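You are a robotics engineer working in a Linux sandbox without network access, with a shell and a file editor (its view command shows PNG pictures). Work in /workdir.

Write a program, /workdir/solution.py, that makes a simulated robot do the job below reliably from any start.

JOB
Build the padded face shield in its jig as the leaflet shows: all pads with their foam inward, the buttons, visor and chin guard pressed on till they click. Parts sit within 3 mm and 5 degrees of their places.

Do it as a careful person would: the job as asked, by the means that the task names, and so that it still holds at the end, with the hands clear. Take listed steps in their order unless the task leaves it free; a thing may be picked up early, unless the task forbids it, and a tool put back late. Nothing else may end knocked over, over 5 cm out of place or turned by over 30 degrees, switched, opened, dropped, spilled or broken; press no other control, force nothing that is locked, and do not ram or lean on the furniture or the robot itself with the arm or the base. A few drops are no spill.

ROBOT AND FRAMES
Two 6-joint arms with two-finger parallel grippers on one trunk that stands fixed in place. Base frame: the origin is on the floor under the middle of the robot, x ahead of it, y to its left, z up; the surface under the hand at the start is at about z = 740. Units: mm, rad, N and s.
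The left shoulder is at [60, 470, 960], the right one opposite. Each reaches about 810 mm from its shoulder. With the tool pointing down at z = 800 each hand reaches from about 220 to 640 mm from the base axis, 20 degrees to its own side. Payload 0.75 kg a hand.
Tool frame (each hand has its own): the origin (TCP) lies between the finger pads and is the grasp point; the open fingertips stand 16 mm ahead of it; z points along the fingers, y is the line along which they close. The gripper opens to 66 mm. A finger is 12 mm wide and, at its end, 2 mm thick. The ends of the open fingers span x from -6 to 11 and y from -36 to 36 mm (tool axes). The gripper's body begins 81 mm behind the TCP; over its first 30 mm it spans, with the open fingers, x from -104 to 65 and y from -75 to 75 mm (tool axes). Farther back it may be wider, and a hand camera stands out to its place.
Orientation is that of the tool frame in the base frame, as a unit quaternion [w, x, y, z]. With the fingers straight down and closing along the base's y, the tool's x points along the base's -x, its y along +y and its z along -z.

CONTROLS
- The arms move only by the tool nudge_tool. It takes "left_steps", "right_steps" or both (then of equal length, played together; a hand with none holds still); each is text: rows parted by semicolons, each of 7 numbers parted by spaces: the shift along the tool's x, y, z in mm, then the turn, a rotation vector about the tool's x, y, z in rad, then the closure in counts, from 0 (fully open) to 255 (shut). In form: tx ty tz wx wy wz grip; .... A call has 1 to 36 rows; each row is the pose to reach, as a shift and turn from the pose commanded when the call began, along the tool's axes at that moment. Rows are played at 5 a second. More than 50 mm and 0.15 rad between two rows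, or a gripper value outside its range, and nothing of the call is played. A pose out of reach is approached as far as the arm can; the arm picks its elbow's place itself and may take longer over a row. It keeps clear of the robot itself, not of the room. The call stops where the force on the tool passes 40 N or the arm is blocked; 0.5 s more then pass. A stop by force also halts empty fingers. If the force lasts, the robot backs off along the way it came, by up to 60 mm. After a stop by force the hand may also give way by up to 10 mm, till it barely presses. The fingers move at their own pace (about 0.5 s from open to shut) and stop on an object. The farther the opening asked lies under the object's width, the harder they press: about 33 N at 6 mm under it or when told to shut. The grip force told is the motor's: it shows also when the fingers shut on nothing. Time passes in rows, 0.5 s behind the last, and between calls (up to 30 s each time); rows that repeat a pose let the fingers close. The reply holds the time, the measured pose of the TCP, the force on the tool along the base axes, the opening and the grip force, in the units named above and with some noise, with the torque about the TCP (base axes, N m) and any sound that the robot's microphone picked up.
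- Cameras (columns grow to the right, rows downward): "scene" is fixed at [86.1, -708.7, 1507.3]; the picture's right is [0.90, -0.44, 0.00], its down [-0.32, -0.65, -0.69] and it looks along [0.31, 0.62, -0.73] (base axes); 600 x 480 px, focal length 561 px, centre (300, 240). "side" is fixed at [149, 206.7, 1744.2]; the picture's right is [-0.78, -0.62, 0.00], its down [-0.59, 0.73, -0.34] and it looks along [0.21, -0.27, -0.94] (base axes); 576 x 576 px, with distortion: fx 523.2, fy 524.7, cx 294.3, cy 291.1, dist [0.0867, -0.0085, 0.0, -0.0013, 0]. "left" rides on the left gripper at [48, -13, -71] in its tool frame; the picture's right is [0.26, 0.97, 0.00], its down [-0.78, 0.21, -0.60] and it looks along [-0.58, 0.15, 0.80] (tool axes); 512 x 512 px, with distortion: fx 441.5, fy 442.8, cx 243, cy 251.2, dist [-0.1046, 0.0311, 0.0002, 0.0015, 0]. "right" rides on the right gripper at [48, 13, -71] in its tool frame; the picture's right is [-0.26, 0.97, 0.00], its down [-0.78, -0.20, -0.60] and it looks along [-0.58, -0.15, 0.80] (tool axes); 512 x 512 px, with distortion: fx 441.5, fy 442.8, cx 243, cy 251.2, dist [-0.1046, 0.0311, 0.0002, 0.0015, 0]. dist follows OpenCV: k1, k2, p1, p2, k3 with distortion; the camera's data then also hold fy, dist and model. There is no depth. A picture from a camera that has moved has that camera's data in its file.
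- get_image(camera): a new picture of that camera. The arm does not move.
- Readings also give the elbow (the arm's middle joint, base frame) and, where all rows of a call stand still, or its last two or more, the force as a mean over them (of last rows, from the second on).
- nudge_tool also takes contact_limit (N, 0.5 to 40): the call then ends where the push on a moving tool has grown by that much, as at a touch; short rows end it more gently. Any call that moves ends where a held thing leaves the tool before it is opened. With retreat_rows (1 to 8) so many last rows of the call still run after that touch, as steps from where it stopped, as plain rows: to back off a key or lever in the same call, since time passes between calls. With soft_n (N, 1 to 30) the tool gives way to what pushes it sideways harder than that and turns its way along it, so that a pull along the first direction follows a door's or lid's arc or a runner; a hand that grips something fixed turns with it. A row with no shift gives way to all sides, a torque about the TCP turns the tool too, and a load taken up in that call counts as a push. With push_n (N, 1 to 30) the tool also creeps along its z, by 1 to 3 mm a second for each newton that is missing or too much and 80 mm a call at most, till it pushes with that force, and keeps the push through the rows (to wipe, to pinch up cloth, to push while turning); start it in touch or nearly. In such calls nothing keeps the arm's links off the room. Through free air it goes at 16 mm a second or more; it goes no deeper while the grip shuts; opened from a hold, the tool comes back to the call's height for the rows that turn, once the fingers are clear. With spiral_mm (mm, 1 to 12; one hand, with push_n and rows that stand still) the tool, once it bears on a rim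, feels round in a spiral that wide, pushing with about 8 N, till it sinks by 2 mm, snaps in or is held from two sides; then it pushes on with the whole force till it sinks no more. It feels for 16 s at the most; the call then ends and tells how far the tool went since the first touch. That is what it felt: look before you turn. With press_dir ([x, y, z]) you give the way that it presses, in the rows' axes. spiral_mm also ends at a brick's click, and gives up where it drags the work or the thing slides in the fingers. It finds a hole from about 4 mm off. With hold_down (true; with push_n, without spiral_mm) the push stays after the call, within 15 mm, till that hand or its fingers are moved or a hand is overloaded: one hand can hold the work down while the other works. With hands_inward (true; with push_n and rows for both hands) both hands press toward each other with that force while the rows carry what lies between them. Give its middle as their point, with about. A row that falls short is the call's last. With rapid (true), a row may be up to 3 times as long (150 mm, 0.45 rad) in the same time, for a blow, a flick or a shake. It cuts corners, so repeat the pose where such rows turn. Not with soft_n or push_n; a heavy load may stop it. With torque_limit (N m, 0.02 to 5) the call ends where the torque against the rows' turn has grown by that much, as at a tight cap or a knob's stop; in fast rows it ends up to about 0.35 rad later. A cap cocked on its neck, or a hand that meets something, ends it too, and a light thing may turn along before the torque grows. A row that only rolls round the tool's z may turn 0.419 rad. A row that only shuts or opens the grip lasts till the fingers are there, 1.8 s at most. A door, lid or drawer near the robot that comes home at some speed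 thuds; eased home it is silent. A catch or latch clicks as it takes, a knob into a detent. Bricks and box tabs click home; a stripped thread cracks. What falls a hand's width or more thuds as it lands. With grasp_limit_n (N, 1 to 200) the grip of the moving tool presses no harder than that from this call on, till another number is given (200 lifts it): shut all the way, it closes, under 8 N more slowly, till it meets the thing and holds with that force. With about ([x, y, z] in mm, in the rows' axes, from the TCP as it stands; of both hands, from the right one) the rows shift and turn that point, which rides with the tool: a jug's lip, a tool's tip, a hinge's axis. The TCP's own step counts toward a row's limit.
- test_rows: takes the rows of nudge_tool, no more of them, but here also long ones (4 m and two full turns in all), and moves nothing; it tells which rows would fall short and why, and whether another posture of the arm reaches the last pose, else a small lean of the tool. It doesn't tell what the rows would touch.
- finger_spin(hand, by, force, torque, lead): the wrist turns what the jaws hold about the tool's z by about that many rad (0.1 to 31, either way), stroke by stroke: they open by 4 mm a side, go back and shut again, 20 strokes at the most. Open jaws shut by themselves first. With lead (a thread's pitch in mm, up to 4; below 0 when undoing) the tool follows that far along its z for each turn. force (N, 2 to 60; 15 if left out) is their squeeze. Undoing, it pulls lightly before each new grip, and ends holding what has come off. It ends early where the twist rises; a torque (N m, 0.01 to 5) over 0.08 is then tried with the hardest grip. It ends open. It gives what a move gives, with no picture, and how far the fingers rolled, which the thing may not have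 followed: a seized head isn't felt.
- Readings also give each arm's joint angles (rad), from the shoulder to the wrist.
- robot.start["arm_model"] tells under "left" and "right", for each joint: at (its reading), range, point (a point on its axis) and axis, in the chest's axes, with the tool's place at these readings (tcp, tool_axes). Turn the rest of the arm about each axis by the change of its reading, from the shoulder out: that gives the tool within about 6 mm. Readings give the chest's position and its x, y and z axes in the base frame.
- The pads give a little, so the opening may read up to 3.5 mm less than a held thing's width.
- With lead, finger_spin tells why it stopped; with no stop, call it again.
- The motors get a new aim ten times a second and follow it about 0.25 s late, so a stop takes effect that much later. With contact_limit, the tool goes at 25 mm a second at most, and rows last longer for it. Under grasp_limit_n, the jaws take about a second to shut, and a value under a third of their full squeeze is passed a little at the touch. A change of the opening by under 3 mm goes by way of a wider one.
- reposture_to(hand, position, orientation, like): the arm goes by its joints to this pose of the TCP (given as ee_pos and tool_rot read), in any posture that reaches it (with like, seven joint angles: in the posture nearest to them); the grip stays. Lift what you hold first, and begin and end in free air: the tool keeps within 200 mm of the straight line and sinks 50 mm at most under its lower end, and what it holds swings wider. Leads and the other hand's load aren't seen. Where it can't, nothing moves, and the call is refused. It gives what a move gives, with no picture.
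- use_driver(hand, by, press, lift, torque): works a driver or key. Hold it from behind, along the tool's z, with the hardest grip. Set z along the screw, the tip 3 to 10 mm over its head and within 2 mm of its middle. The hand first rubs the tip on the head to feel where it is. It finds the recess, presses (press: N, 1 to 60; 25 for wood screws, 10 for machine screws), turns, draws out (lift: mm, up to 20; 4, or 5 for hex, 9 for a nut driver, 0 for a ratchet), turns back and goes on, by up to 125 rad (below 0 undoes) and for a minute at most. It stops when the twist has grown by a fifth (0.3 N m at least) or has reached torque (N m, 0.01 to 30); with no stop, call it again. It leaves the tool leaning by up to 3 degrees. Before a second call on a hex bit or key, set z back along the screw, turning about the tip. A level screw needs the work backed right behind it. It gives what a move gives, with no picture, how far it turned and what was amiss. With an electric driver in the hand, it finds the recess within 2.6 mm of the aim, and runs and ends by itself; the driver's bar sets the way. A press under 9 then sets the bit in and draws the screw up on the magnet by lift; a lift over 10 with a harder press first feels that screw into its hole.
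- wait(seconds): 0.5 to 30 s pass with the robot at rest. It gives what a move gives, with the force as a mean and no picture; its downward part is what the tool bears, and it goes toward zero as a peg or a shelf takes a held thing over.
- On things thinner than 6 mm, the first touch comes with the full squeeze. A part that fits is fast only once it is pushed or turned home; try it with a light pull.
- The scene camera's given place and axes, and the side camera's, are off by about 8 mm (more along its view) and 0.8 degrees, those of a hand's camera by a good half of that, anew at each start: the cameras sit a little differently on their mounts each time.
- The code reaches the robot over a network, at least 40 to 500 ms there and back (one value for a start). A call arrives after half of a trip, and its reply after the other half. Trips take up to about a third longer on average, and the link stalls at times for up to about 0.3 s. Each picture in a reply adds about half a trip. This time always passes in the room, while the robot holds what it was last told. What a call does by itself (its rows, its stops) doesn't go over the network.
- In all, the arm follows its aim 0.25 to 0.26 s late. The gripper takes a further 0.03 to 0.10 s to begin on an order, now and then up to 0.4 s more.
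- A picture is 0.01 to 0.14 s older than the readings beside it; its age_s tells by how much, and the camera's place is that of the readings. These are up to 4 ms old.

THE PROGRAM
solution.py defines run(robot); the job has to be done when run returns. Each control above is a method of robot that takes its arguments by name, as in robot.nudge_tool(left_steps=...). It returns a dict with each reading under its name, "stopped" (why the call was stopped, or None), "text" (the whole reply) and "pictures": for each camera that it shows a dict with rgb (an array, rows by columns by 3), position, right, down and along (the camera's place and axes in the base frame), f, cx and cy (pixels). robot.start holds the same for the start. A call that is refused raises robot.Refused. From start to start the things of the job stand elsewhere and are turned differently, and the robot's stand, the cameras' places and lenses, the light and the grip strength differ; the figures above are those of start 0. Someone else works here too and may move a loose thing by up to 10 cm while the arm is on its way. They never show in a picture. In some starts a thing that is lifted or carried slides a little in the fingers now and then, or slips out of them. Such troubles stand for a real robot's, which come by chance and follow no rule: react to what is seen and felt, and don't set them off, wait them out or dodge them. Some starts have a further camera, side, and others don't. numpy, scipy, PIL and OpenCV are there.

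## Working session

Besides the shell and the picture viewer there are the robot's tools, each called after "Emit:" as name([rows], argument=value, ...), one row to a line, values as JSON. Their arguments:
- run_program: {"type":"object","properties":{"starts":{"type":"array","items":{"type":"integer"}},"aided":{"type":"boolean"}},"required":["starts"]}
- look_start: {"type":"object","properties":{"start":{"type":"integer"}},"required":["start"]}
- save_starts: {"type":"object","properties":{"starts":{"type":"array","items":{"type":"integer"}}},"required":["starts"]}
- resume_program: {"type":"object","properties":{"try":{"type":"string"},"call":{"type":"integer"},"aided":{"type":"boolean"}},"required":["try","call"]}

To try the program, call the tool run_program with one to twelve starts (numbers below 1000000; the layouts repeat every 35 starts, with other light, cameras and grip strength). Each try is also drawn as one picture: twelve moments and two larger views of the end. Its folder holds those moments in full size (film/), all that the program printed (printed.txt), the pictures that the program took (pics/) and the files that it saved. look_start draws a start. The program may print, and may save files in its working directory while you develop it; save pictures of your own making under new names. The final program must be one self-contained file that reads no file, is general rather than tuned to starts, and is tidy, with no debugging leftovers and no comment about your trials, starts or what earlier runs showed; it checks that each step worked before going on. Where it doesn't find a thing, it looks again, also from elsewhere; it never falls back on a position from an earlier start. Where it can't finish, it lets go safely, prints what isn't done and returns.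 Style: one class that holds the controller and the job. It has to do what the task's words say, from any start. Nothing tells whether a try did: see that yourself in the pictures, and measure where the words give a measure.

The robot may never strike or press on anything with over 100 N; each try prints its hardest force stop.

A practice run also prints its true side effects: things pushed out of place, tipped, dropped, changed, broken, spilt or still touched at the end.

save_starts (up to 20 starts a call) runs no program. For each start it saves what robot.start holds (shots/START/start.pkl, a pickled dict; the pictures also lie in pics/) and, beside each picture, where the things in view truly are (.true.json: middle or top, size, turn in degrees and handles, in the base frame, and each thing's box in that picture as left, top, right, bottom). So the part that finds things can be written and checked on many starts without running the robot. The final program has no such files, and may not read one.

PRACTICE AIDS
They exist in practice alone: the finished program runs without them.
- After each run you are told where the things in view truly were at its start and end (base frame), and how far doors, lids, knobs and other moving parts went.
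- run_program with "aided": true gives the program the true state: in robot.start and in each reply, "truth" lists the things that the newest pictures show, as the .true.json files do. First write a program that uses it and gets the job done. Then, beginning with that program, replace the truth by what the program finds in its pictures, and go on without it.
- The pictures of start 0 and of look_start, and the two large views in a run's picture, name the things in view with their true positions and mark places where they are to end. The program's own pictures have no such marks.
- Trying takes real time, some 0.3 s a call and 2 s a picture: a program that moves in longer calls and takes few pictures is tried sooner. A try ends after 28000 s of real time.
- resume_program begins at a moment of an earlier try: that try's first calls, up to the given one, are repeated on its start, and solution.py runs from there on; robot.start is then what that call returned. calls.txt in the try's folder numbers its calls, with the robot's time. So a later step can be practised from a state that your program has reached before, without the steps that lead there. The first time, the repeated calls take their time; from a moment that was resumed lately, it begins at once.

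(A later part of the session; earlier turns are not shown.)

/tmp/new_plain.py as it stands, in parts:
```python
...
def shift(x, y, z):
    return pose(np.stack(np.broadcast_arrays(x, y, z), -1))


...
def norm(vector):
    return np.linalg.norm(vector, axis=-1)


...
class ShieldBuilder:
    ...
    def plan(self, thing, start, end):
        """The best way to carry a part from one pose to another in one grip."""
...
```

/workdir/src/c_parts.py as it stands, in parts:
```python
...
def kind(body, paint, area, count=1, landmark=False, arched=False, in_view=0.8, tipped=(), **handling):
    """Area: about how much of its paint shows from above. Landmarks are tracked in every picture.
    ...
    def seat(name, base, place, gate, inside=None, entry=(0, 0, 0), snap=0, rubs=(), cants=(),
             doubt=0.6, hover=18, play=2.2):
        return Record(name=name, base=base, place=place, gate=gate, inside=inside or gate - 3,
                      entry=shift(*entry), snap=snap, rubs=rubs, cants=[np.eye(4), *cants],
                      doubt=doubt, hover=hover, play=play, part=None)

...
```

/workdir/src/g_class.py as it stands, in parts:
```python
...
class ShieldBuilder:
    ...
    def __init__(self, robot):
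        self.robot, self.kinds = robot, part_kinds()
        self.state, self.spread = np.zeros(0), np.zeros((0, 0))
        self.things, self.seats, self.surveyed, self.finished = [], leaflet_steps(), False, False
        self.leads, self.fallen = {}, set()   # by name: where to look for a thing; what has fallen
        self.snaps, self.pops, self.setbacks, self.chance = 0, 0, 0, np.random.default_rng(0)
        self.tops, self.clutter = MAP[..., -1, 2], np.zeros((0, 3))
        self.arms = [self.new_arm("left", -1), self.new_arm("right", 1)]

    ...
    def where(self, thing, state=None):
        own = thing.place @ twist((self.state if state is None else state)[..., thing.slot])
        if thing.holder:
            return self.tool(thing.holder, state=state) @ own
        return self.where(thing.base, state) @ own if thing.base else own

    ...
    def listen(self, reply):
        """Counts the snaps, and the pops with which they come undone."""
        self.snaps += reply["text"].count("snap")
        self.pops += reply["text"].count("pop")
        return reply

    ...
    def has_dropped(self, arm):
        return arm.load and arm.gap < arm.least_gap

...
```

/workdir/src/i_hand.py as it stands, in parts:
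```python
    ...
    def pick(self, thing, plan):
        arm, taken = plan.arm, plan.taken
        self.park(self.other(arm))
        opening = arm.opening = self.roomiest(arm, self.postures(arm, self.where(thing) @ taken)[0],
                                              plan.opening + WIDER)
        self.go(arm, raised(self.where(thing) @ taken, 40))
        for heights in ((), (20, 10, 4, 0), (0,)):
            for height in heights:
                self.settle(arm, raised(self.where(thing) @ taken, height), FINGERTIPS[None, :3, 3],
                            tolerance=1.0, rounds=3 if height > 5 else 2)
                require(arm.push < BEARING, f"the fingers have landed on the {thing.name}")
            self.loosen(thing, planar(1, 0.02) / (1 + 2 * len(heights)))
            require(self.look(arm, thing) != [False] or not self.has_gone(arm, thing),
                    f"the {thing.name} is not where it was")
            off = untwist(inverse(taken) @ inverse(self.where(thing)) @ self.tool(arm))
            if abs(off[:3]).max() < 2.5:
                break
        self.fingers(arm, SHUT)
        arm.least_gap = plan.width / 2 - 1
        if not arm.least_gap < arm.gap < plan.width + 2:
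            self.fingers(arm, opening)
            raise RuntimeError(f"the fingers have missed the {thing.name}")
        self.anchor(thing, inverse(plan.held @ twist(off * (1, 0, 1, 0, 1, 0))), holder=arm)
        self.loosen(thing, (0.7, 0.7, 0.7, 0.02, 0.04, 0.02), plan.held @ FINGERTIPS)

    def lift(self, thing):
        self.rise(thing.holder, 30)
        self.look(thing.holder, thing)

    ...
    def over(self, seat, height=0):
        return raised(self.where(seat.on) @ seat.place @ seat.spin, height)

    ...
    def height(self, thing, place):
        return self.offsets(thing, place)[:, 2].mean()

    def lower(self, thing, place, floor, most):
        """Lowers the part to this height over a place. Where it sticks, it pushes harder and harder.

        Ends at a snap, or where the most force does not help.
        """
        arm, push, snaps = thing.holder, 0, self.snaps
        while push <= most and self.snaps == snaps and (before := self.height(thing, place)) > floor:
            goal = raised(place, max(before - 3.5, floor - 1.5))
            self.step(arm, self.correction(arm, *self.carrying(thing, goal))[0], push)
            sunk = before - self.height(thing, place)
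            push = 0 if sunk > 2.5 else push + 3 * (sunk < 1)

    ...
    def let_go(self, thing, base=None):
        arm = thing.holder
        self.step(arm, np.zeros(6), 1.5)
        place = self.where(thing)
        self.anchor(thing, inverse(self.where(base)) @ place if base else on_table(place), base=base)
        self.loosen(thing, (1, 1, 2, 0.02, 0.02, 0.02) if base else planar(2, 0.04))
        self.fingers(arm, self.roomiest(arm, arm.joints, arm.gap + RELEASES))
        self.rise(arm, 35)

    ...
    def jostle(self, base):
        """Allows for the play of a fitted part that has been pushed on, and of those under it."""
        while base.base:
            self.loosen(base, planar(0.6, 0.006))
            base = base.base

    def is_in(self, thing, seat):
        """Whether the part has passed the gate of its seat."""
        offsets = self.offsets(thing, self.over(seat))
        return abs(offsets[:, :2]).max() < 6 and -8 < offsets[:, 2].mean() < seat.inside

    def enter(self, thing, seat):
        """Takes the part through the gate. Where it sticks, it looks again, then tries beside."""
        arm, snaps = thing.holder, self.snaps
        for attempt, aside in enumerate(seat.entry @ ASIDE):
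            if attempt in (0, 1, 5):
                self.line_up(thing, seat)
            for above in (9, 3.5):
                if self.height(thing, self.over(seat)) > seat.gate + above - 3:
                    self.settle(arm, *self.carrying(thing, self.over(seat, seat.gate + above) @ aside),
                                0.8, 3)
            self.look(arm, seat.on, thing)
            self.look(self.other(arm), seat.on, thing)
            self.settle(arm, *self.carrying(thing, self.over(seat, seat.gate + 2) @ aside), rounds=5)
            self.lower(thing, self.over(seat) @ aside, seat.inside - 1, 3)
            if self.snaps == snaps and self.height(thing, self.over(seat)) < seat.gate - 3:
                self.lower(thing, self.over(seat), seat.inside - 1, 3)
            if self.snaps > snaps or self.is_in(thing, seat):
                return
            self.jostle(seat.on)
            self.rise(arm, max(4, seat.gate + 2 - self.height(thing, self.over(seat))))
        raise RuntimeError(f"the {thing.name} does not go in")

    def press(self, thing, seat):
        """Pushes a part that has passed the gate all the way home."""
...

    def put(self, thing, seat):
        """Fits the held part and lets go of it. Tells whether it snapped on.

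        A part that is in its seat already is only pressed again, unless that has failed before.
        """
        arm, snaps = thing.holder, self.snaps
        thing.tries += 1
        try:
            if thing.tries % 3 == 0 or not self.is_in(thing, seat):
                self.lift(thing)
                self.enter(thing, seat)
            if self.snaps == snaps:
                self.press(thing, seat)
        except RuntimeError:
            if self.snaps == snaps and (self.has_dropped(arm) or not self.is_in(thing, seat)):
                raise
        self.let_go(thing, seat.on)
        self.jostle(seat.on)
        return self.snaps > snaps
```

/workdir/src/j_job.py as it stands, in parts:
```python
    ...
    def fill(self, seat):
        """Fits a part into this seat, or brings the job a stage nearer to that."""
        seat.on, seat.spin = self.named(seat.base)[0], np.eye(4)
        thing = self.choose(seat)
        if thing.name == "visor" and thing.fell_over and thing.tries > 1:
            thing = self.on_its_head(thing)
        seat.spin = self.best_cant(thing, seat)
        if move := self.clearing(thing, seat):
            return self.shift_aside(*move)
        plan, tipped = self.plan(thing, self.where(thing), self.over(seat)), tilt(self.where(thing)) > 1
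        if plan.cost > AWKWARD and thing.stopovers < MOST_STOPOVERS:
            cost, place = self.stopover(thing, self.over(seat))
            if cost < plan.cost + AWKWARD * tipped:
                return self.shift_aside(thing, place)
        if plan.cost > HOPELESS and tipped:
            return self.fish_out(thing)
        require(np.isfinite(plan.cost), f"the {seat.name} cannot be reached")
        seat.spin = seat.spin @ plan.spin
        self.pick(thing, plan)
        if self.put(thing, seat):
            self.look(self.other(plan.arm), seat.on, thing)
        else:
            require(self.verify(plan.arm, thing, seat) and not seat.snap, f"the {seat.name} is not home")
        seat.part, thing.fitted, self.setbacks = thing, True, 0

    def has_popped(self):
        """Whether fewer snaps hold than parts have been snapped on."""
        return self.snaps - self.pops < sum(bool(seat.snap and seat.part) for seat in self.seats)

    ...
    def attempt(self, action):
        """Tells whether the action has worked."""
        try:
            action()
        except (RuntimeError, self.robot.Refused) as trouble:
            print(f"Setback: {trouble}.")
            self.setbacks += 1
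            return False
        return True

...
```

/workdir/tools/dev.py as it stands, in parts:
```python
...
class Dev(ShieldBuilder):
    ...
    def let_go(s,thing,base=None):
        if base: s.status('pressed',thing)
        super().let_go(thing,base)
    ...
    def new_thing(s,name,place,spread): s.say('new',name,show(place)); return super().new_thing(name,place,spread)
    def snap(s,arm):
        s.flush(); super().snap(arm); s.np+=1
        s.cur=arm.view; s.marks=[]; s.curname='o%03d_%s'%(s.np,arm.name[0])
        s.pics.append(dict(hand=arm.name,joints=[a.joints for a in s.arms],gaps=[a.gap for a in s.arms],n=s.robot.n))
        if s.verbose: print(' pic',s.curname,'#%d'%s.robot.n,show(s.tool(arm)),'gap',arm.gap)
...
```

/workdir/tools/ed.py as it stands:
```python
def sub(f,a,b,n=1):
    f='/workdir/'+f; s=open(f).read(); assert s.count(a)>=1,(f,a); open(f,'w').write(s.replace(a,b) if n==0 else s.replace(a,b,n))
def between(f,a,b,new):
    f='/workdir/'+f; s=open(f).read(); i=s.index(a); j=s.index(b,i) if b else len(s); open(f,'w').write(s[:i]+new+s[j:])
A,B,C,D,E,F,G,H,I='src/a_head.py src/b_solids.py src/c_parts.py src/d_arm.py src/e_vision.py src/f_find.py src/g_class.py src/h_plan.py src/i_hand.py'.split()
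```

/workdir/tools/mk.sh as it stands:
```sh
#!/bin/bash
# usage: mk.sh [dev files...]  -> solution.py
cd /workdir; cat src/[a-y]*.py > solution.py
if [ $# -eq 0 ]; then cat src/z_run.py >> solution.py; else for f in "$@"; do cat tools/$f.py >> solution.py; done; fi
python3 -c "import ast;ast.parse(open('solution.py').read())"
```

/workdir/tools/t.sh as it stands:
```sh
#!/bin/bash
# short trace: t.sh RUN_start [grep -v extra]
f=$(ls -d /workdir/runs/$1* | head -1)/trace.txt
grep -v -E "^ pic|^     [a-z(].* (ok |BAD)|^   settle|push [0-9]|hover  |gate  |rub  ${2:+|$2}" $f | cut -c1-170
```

```bash
cd /workdir; python3 - <<'E'
exec(open('/workdir/tools/ed.py').read())
J='src/j_job.py'
sub(G,'''        """Counts the snaps, and the pops with which they come undone."""
        self.snaps += reply["text"].count("snap")
        self.pops += reply["text"].count("pop")
''','''        """Notes the sounds: a snap that comes undone is heard as a pop."""
        self.snapped |= "snap" in reply["text"]
        self.snaps += reply["text"].count("snap") - reply["text"].count("pop")
''')
sub(G,'''        self.snaps, self.pops, self.setbacks, self.chance = 0, 0, 0, np.random.default_rng(0)
''','''        self.snaps, self.snapped = 0, False   # how many hold; whether one came since the last grip
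        self.setbacks, self.chance = 0, np.random.default_rng(0)
''')
sub(J,'self.snaps - self.pops <','self.snaps <')
sub(I,'''        arm, taken = plan.arm, plan.taken
''','''        arm, taken, self.snapped = plan.arm, plan.taken, False
''')
sub(I,'arm, push, snaps = thing.holder, 0, self.snaps','arm, push = thing.holder, 0')
sub(I,'while push <= most and self.snaps == snaps and','while push <= most and not self.snapped and')
sub(I,'''        arm, snaps = thing.holder, self.snaps
        for attempt''','''        arm = thing.holder
        for attempt''')
sub(I,'if self.snaps == snaps and self.height(thing, self.over(seat)) < seat.gate - 3:','if self.height(thing, self.over(seat)) < seat.gate - 3:')
sub(I,'if self.snaps > snaps or self.is_in','if self.snapped or self.is_in')
between(I,'    def put(self, thing, seat):',None,'''    def put(self, thing, seat):
        """Fits the held part and lets go of it.

        A part that is in its seat already is only pressed again, unless that has failed before.
        """
        arm = thing.holder
        thing.tries += 1
        try:
            if not self.snapped and (thing.tries % 3 == 0 or not self.is_in(thing, seat)):
                self.lift(thing)
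                self.enter(thing, seat)
            self.press(thing, seat)
        except RuntimeError:
            if not self.snapped and (self.has_dropped(arm) or not self.is_in(thing, seat)):
                raise
        self.let_go(thing, seat.on)
        self.jostle(seat.on)
''')
sub(J,'''        if self.put(thing, seat):
''','''        self.put(thing, seat)
        if self.snapped and seat.snap:
''')
E
grep -n "snap" src/[g-j]*.py | cut -c1-150; grep -n "def put\|def press\|def lower\|def enter" -A3 tools/dev.py | cut -c1-200
cat > tools/askew.py <<'E'
# forces the first grip of the strap and of the chin guard to be a skewed one; skips the pads
steps0=leaflet_steps
def leaflet_steps(): return [s for s in steps0() if 'pad' not in s.name and s.name!='button']
gc0=Dev.grip_costs
def grip_costs(s,arm,thing,place,taking):
    g=thing.kind.grips
    if not(taking and thing.name in('strap','chin guard') and not thing.tries and not thing.stopovers and norm((place-s.where(thing))[:3,3])<1): return gc0(s,arm,thing,place,taking)
    kept=g.tools,g.cost; g.tools=g.tools.copy(); g.tools[2:4]=g.tools[[1,4]]
    lean=np.abs(np.tile(np.arange(-49,50,7),len(g.cost)//15)); g.cost=np.where((g.opening==g.opening[0])&(lean>=35),g.cost,np.inf)
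    try:
        g.tools[0]=shift(0,0,-50)@g.tools[0]; c,t=gc0(s,arm,thing,place,taking)
    finally: g.tools,g.cost=kept
    return c,t
Dev.grip_costs=grip_costs
Dev.inspect=lambda s:None
E
tools/mk.sh dev askew x11
```

```text
src/g_class.py:72:        self.snaps, self.snapped = 0, False   # how many hold; whether one came since the last grip
src/g_class.py:200:        """Notes the sounds: a snap that comes undone is heard as a pop."""
src/g_class.py:201:        self.snapped |= "snap" in reply["text"]
src/g_class.py:202:        self.snaps += reply["text"].count("snap") - reply["text"].count("pop")
src/g_class.py:265:    def snap(self, arm):
src/g_class.py:272:        self.snap(arm)
src/i_hand.py:29:        arm, taken, self.snapped = plan.arm, plan.taken, False
src/i_hand.py:85:        Ends at a snap, or where the most force does not help.
src/i_hand.py:88:        while push <= most and not self.snapped and (before := self.height(thing, place)) > floor:
src/i_hand.py:163:            if self.snapped or self.is_in(thing, seat):
src/i_hand.py:171:        self.lower(thing, self.over(seat), -4 if seat.snap else -1, seat.snap or 3)
src/i_hand.py:189:            if not self.snapped and (thing.tries % 3 == 0 or not self.is_in(thing, seat)):
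src/i_hand.py:194:            if not self.snapped and (self.has_dropped(arm) or not self.is_in(thing, seat)):
src/j_job.py:83:        if self.snapped and seat.snap:
src/j_job.py:86:            require(self.verify(plan.arm, thing, seat) and not seat.snap, f"the {seat.name} is not home")
src/j_job.py:90:        """Whether fewer snaps hold than parts have been snapped on."""
src/j_job.py:91:        return self.snaps < sum(bool(seat.snap and seat.part) for seat in self.seats)
src/j_job.py:94:        """Presses on a fitted part whose snap may have come undone."""
src/j_job.py:100:            self.lower(thing, self.where(thing), -4, seat.snap)
src/j_job.py:146:        require(not self.has_popped(), "a snap has come undone")
src/j_job.py:207:            if seat.snap and seat.part and self.has_popped():
src/j_job.py:222:            undone.append("press on a part whose snap has come undone")
78:    def lower(s,thing,place,floor,most):
79-        s.status('gate',thing); super().lower(thing,place,floor,most)
80-        if floor>0 and not s.is_in(thing,s.seat): s.status('stuck',thing)
81-    def let_go(s,thing,base=None):
```

Emit:
run_program(starts=[209,3,11], aided=true)

```text
start 209: the program ran to its end; ended at 512 s after 332 calls; force stops 0; side effects: none; picture: runs/055_start209/film.png
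truly, at the start (base frame, mm): shield frame middle [442.0, 212.0, 753.0], turned -3.0 degrees; back strap middle [620.0, 119.0, 747.0], turned -83.0 degrees; wide pad middle [596.0, -240.0, 749.0], turned -90.0 degrees; wide pad middle [411.0, -523.0, 749.0], turned 167.0 degrees; wide pad middle [312.0, -416.0, 749.0], turned -178.0 degrees; wide pad middle [502.0, -247.0, 749.0], turned 73.0 degrees; temple pad middle [313.0, -486.0, 749.0], turned 55.0 degrees; temple pad middle [447.0, -477.0, 749.0], turned -176.0 degrees; strap button middle [314.0, -22.0, 746.0], turned 99.0 degrees; strap button middle [264.0, -69.0, 746.0], turned 47.0 degrees; shield visor middle [678.0, -453.0, 820.0], turned -49.0 degrees; chin guard middle [462.0, -331.0, 747.0], turned -175.0 degrees; clip packet middle [410.0, -630.0, 751.0], turned -95.0 degrees; ear saver bundle middle [320.0, -680.0, 750.0], turned -86.0 degrees
truly, at the end (base frame, mm): shield frame middle [475.0, -70.0, 761.0], turned -90.0 degrees; back strap middle [376.0, -69.0, 763.0], turned -90.0 degrees; wide pad middle [596.0, -240.0, 749.0], turned -90.0 degrees; wide pad middle [411.0, -523.0, 749.0], turned 167.0 degrees; wide pad middle [312.0, -416.0, 749.0], turned -178.0 degrees; wide pad middle [502.0, -247.0, 749.0], turned 73.0 degrees; temple pad middle [313.0, -486.0, 749.0], turned 55.0 degrees; temple pad middle [447.0, -477.0, 749.0], turned -176.0 degrees; strap button middle [314.0, -22.0, 746.0], turned 99.0 degrees; strap button middle [264.0, -69.0, 746.0], turned 47.0 degrees; shield visor middle [529.0, -70.0, 831.0], turned -90.0 degrees; chin guard middle [549.0, -70.0, 911.0], turned -90.0 degrees; clip packet middle [410.0, -630.0, 751.0], turned -95.0 degrees; ear saver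 bundle middle [320.0, -680.0, 750.0], turned -86.0 degrees; elastic roll middle [410.0, -730.0, 750.0], turned -90.0 degrees; pad packet middle [510.0, -690.0, 751.0], turned -95.0 degrees
calls 332 pics 69 cpu 146 setbacks 0 stuck 1 The face shield is built.

start 3: the program ran to its end; ended at 486 s after 276 calls; force stops 0; side effects: none; picture: runs/055_start3/film.png
truly, at the start (base frame, mm): shield frame middle [402.0, 320.0, 753.0], turned 88.0 degrees; back strap middle [645.0, 258.0, 747.0], turned 99.0 degrees; wide pad middle [335.0, -426.0, 749.0], turned 84.0 degrees; wide pad middle [389.0, -518.0, 749.0], turned -41.0 degrees; wide pad middle [549.0, -335.0, 749.0], turned 172.0 degrees; wide pad middle [323.0, -20.0, 749.0], turned -96.0 degrees; temple pad middle [352.0, -247.0, 749.0], turned -175.0 degrees; temple pad middle [365.0, -140.0, 749.0], turned 17.0 degrees; strap button middle [362.0, 129.0, 746.0], turned 131.0 degrees; strap button middle [479.0, -184.0, 746.0], turned 35.0 degrees; shield visor middle [659.0, -240.0, 820.0], turned -121.0 degrees; chin guard middle [704.0, -389.0, 747.0], turned 167.0 degrees; clip packet middle [460.0, -580.0, 751.0], turned -95.0 degrees
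truly, at the end (base frame, mm): shield frame middle [526.0, -19.0, 761.0], turned -89.0 degrees; back strap middle [427.0, -21.0, 763.0], turned -89.0 degrees; wide pad middle [335.0, -426.0, 749.0], turned 84.0 degrees; wide pad middle [389.0, -518.0, 749.0], turned -41.0 degrees; wide pad middle [549.0, -335.0, 749.0], turned 172.0 degrees; wide pad middle [323.0, -20.0, 749.0], turned -96.0 degrees; temple pad middle [352.0, -247.0, 749.0], turned -175.0 degrees; temple pad middle [365.0, -140.0, 749.0], turned 17.0 degrees; strap button middle [362.0, 129.0, 746.0], turned 131.0 degrees; strap button middle [479.0, -184.0, 746.0], turned 35.0 degrees; shield visor middle [580.0, -18.0, 831.0], turned -89.0 degrees; chin guard middle [600.0, -18.0, 911.0], turned -89.0 degrees; leaflet middle [858.0, -53.0, 873.0], turned -89.0 degrees
calls 276 pics 61 cpu 116 setbacks 0 stuck 0 ValueError: min() iterable argument is empty

start 11: the program ran to its end; ended at 503 s after 300 calls; force stops 0; side effects: none; picture: runs/055_start11/film.png
truly, at the start (base frame, mm): shield frame middle [323.0, 331.0, 753.0], turned -52.0 degrees; back strap middle [586.0, 392.0, 747.0], turned -3.0 degrees; wide pad middle [529.0, -119.0, 749.0], turned -144.0 degrees; wide pad middle [539.0, -199.0, 749.0], turned 86.0 degrees; wide pad middle [259.0, -83.0, 749.0], turned 140.0 degrees; wide pad middle [439.0, -351.0, 749.0], turned -131.0 degrees; temple pad middle [307.0, -428.0, 749.0], turned 62.0 degrees; temple pad middle [384.0, -418.0, 749.0], turned -25.0 degrees; strap button middle [284.0, 94.0, 746.0], turned 48.0 degrees; strap button middle [552.0, 214.0, 746.0], turned 150.0 degrees; shield visor middle [654.0, -298.0, 820.0], turned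 99.0 degrees; chin guard middle [407.0, -234.0, 747.0], turned 57.0 degrees
truly, at the end (base frame, mm): shield frame middle [475.0, 29.0, 761.0], turned -90.0 degrees; back strap middle [377.0, 30.0, 763.0], turned -91.0 degrees; wide pad middle [529.0, -119.0, 749.0], turned -144.0 degrees; wide pad middle [539.0, -199.0, 749.0], turned 86.0 degrees; wide pad middle [259.0, -83.0, 749.0], turned 140.0 degrees; wide pad middle [439.0, -351.0, 749.0], turned -131.0 degrees; temple pad middle [307.0, -428.0, 749.0], turned 62.0 degrees; temple pad middle [384.0, -418.0, 749.0], turned -25.0 degrees; strap button middle [284.0, 94.0, 746.0], turned 48.0 degrees; strap button middle [552.0, 214.0, 746.0], turned 150.0 degrees; shield visor middle [530.0, 29.0, 831.0], turned -90.0 degrees; chin guard middle [549.0, 29.0, 911.0], turned -90.0 degrees; clip packet middle [410.0, -530.0, 751.0], turned -95.0 degrees; ear saver bundle middle [320.0, -580.0, 750.0], turned -86.0 degrees; elastic roll middle [410.0, -630.0, 750.0], turned -90.0 degrees; pad packet middle [510.0, -590.0, 751.0], turned -95.0 degrees
calls 300 pics 65 cpu 162 setbacks 0 stuck 1 The face shield is built.
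```

```bash
cd /workdir; for s in 209 3 11; do echo "-- $s"; tools/t.sh 055_start$s " new |frame misfit" | grep -A4 -E "===== (strap|chin)" | grep -v "^--"; done; tail -4 runs/055_start3/trace.txt
```

```text
-- 209
   #152 ===== strap left cost 29.6 w 3.2 lean 35 cant 0 skew 40 [615. 114.]
   #164 picked [ 0.8 -0.  -2.1] gap 2.7
      lineup   #166 (233.2 212.1 18.0 | -0.1 -0.4 yaw 46.2) doubt 1.41 sdz 1.1 F [14.3 -7.7 -7.2] gap 2.7
      pressed  #199 (0.4 0.1 1.1 | -0.1 -0.8 yaw 0.0) doubt 0.71 sdz 0.6 F [-2.6  2.4 -0.1] gap 2.7
      end2     #204 (-0.1 0.6 0.2 | 0.0 0.4 yaw 0.0) doubt 0.26 sdz 0.2
   #283 ===== chin guard right cost 28.7 w 7.7 lean 35 cant 0 skew -40 [ 460. -336.]
   #294 picked [-0.6  0.  -0.7] gap 7.0
      lineup   #296 (-102.4 -294.0 -129.3 | -0.5 -0.1 yaw -122.8) doubt 1.42 sdz 1.2 F [ 7.4  5.2 -8.3] gap 6.6
   #300 refind chin guard right False 
   #318 nudge_tool None ['heard: snap']
-- 3
   #96 ===== strap left cost 28.8 w 3.2 lean 35 cant 0 skew 40 [657. 255.]
   #107 picked [-1.8 -0.  -2.1] gap 2.6
   #127 ===== strap left cost 1.8 w 3.2 lean 14 cant 0 skew -0 [522. 319.]
   #137 picked [-0.2 -0.  -1.2] gap 2.2
      lineup   #139 (95.3 341.7 16.7 | -0.4 -0.6 yaw 0.3) doubt 1.45 sdz 1.4 F [ 4.6 -0.9 -7.5] gap 2.2
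      pressed  #166 (1.5 -1.1 1.5 | -0.4 -0.8 yaw 0.2) doubt 0.55 sdz 0.6 F [ 3.2 -3.3  8.6] gap 2.2
      end2     #171 (0.2 -0.8 0.7 | -0.1 0.2 yaw -0.0) doubt 0.30 sdz 0.4
   #224 ===== chin guard right cost 31.1 w 7.7 lean 35 cant 0 skew 40 [ 707. -396.]
   #236 picked [0.7 0.  0.1] gap 6.7
      lineup   #238 (97.8 -348.5 -132.4 | -0.7 0.5 yaw -64.3) doubt 1.13 sdz 2.2 F [13.3  3.  -8.3] gap 6.7
   #264 nudge_tool None ['heard: snap']
      pressed  #264 (0.6 -0.6 -1.2 | -0.2 -0.3 yaw -0.1) doubt 0.68 sdz 0.7 F [20.  11.4 -1. ] gap 6.7
-- 11
   #105 ===== strap left cost 29.6 w 3.2 lean 35 cant 0 skew -40 [592. 378.]
   #116 picked [ 0.1 -0.  -1.3] gap 2.3
      lineup   #118 (194.6 341.1 20.5 | -1.2 -0.7 yaw 46.4) doubt 1.37 sdz 1.2 F [15.9 -6.9 -6.9] gap 2.3
      stuck    #133 (0.7 -1.2 19.4 | -0.0 0.3 yaw -0.0) doubt 0.37 sdz 0.4 F [-1.   4.1  9.8] gap 2.3
      lineup   #134 (0.6 -1.5 22.5 | -0.1 0.3 yaw 0.2) doubt 0.94 sdz 0.4 F [ 2.  -5.4 -6.4] gap 2.3
   #250 ===== chin guard right cost 29.7 w 7.7 lean 35 cant 0 skew -40 [ 402. -239.]
   #260 picked [-0.9  0.   0.4] gap 6.6
      lineup   #262 (-175.0 -217.6 -128.6 | 1.3 -0.2 yaw 105.8) doubt 1.19 sdz 0.9 F [14.4  7.4 -7. ] gap 6.6
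   #268 refind chin guard left True (4.0 5.8 -0.8 | 0.7 -0.2 yaw 1.2)
   #286 nudge_tool None ['heard: snap']
  File "solution.py", line 1894, in centre
    plan, button = min(plans, key=lambda pair: pair[0].cost)
                   ~~~^^^^^^^^^^^^^^^^^^^^^^^^^^^^^^^^^^^^^^
ValueError: min() iterable argument is empty
```

```bash
cd /workdir; python3 - <<'E'
exec(open('/workdir/tools/ed.py').read())
J='src/j_job.py'
sub(G,'def snap(self, arm):','def take_picture(self, arm):')
sub(G,'self.snap(arm)','self.take_picture(arm)',0)
sub('tools/dev.py','def snap(s,arm):','def take_picture(s,arm):')
sub('tools/dev.py','super().snap(arm)','super().take_picture(arm)')
sub(J,'except (RuntimeError, self.robot.Refused) as trouble:','except (RuntimeError, ValueError, self.robot.Refused) as trouble:')
E
grep -n "\.snap(" src/*.py tools/dev.py; awk 'length>105{print FILENAME": "FNR}' src/*.py; tools/mk.sh dev x11; cp -r src old/src_r056
```

```text
(no output)
```

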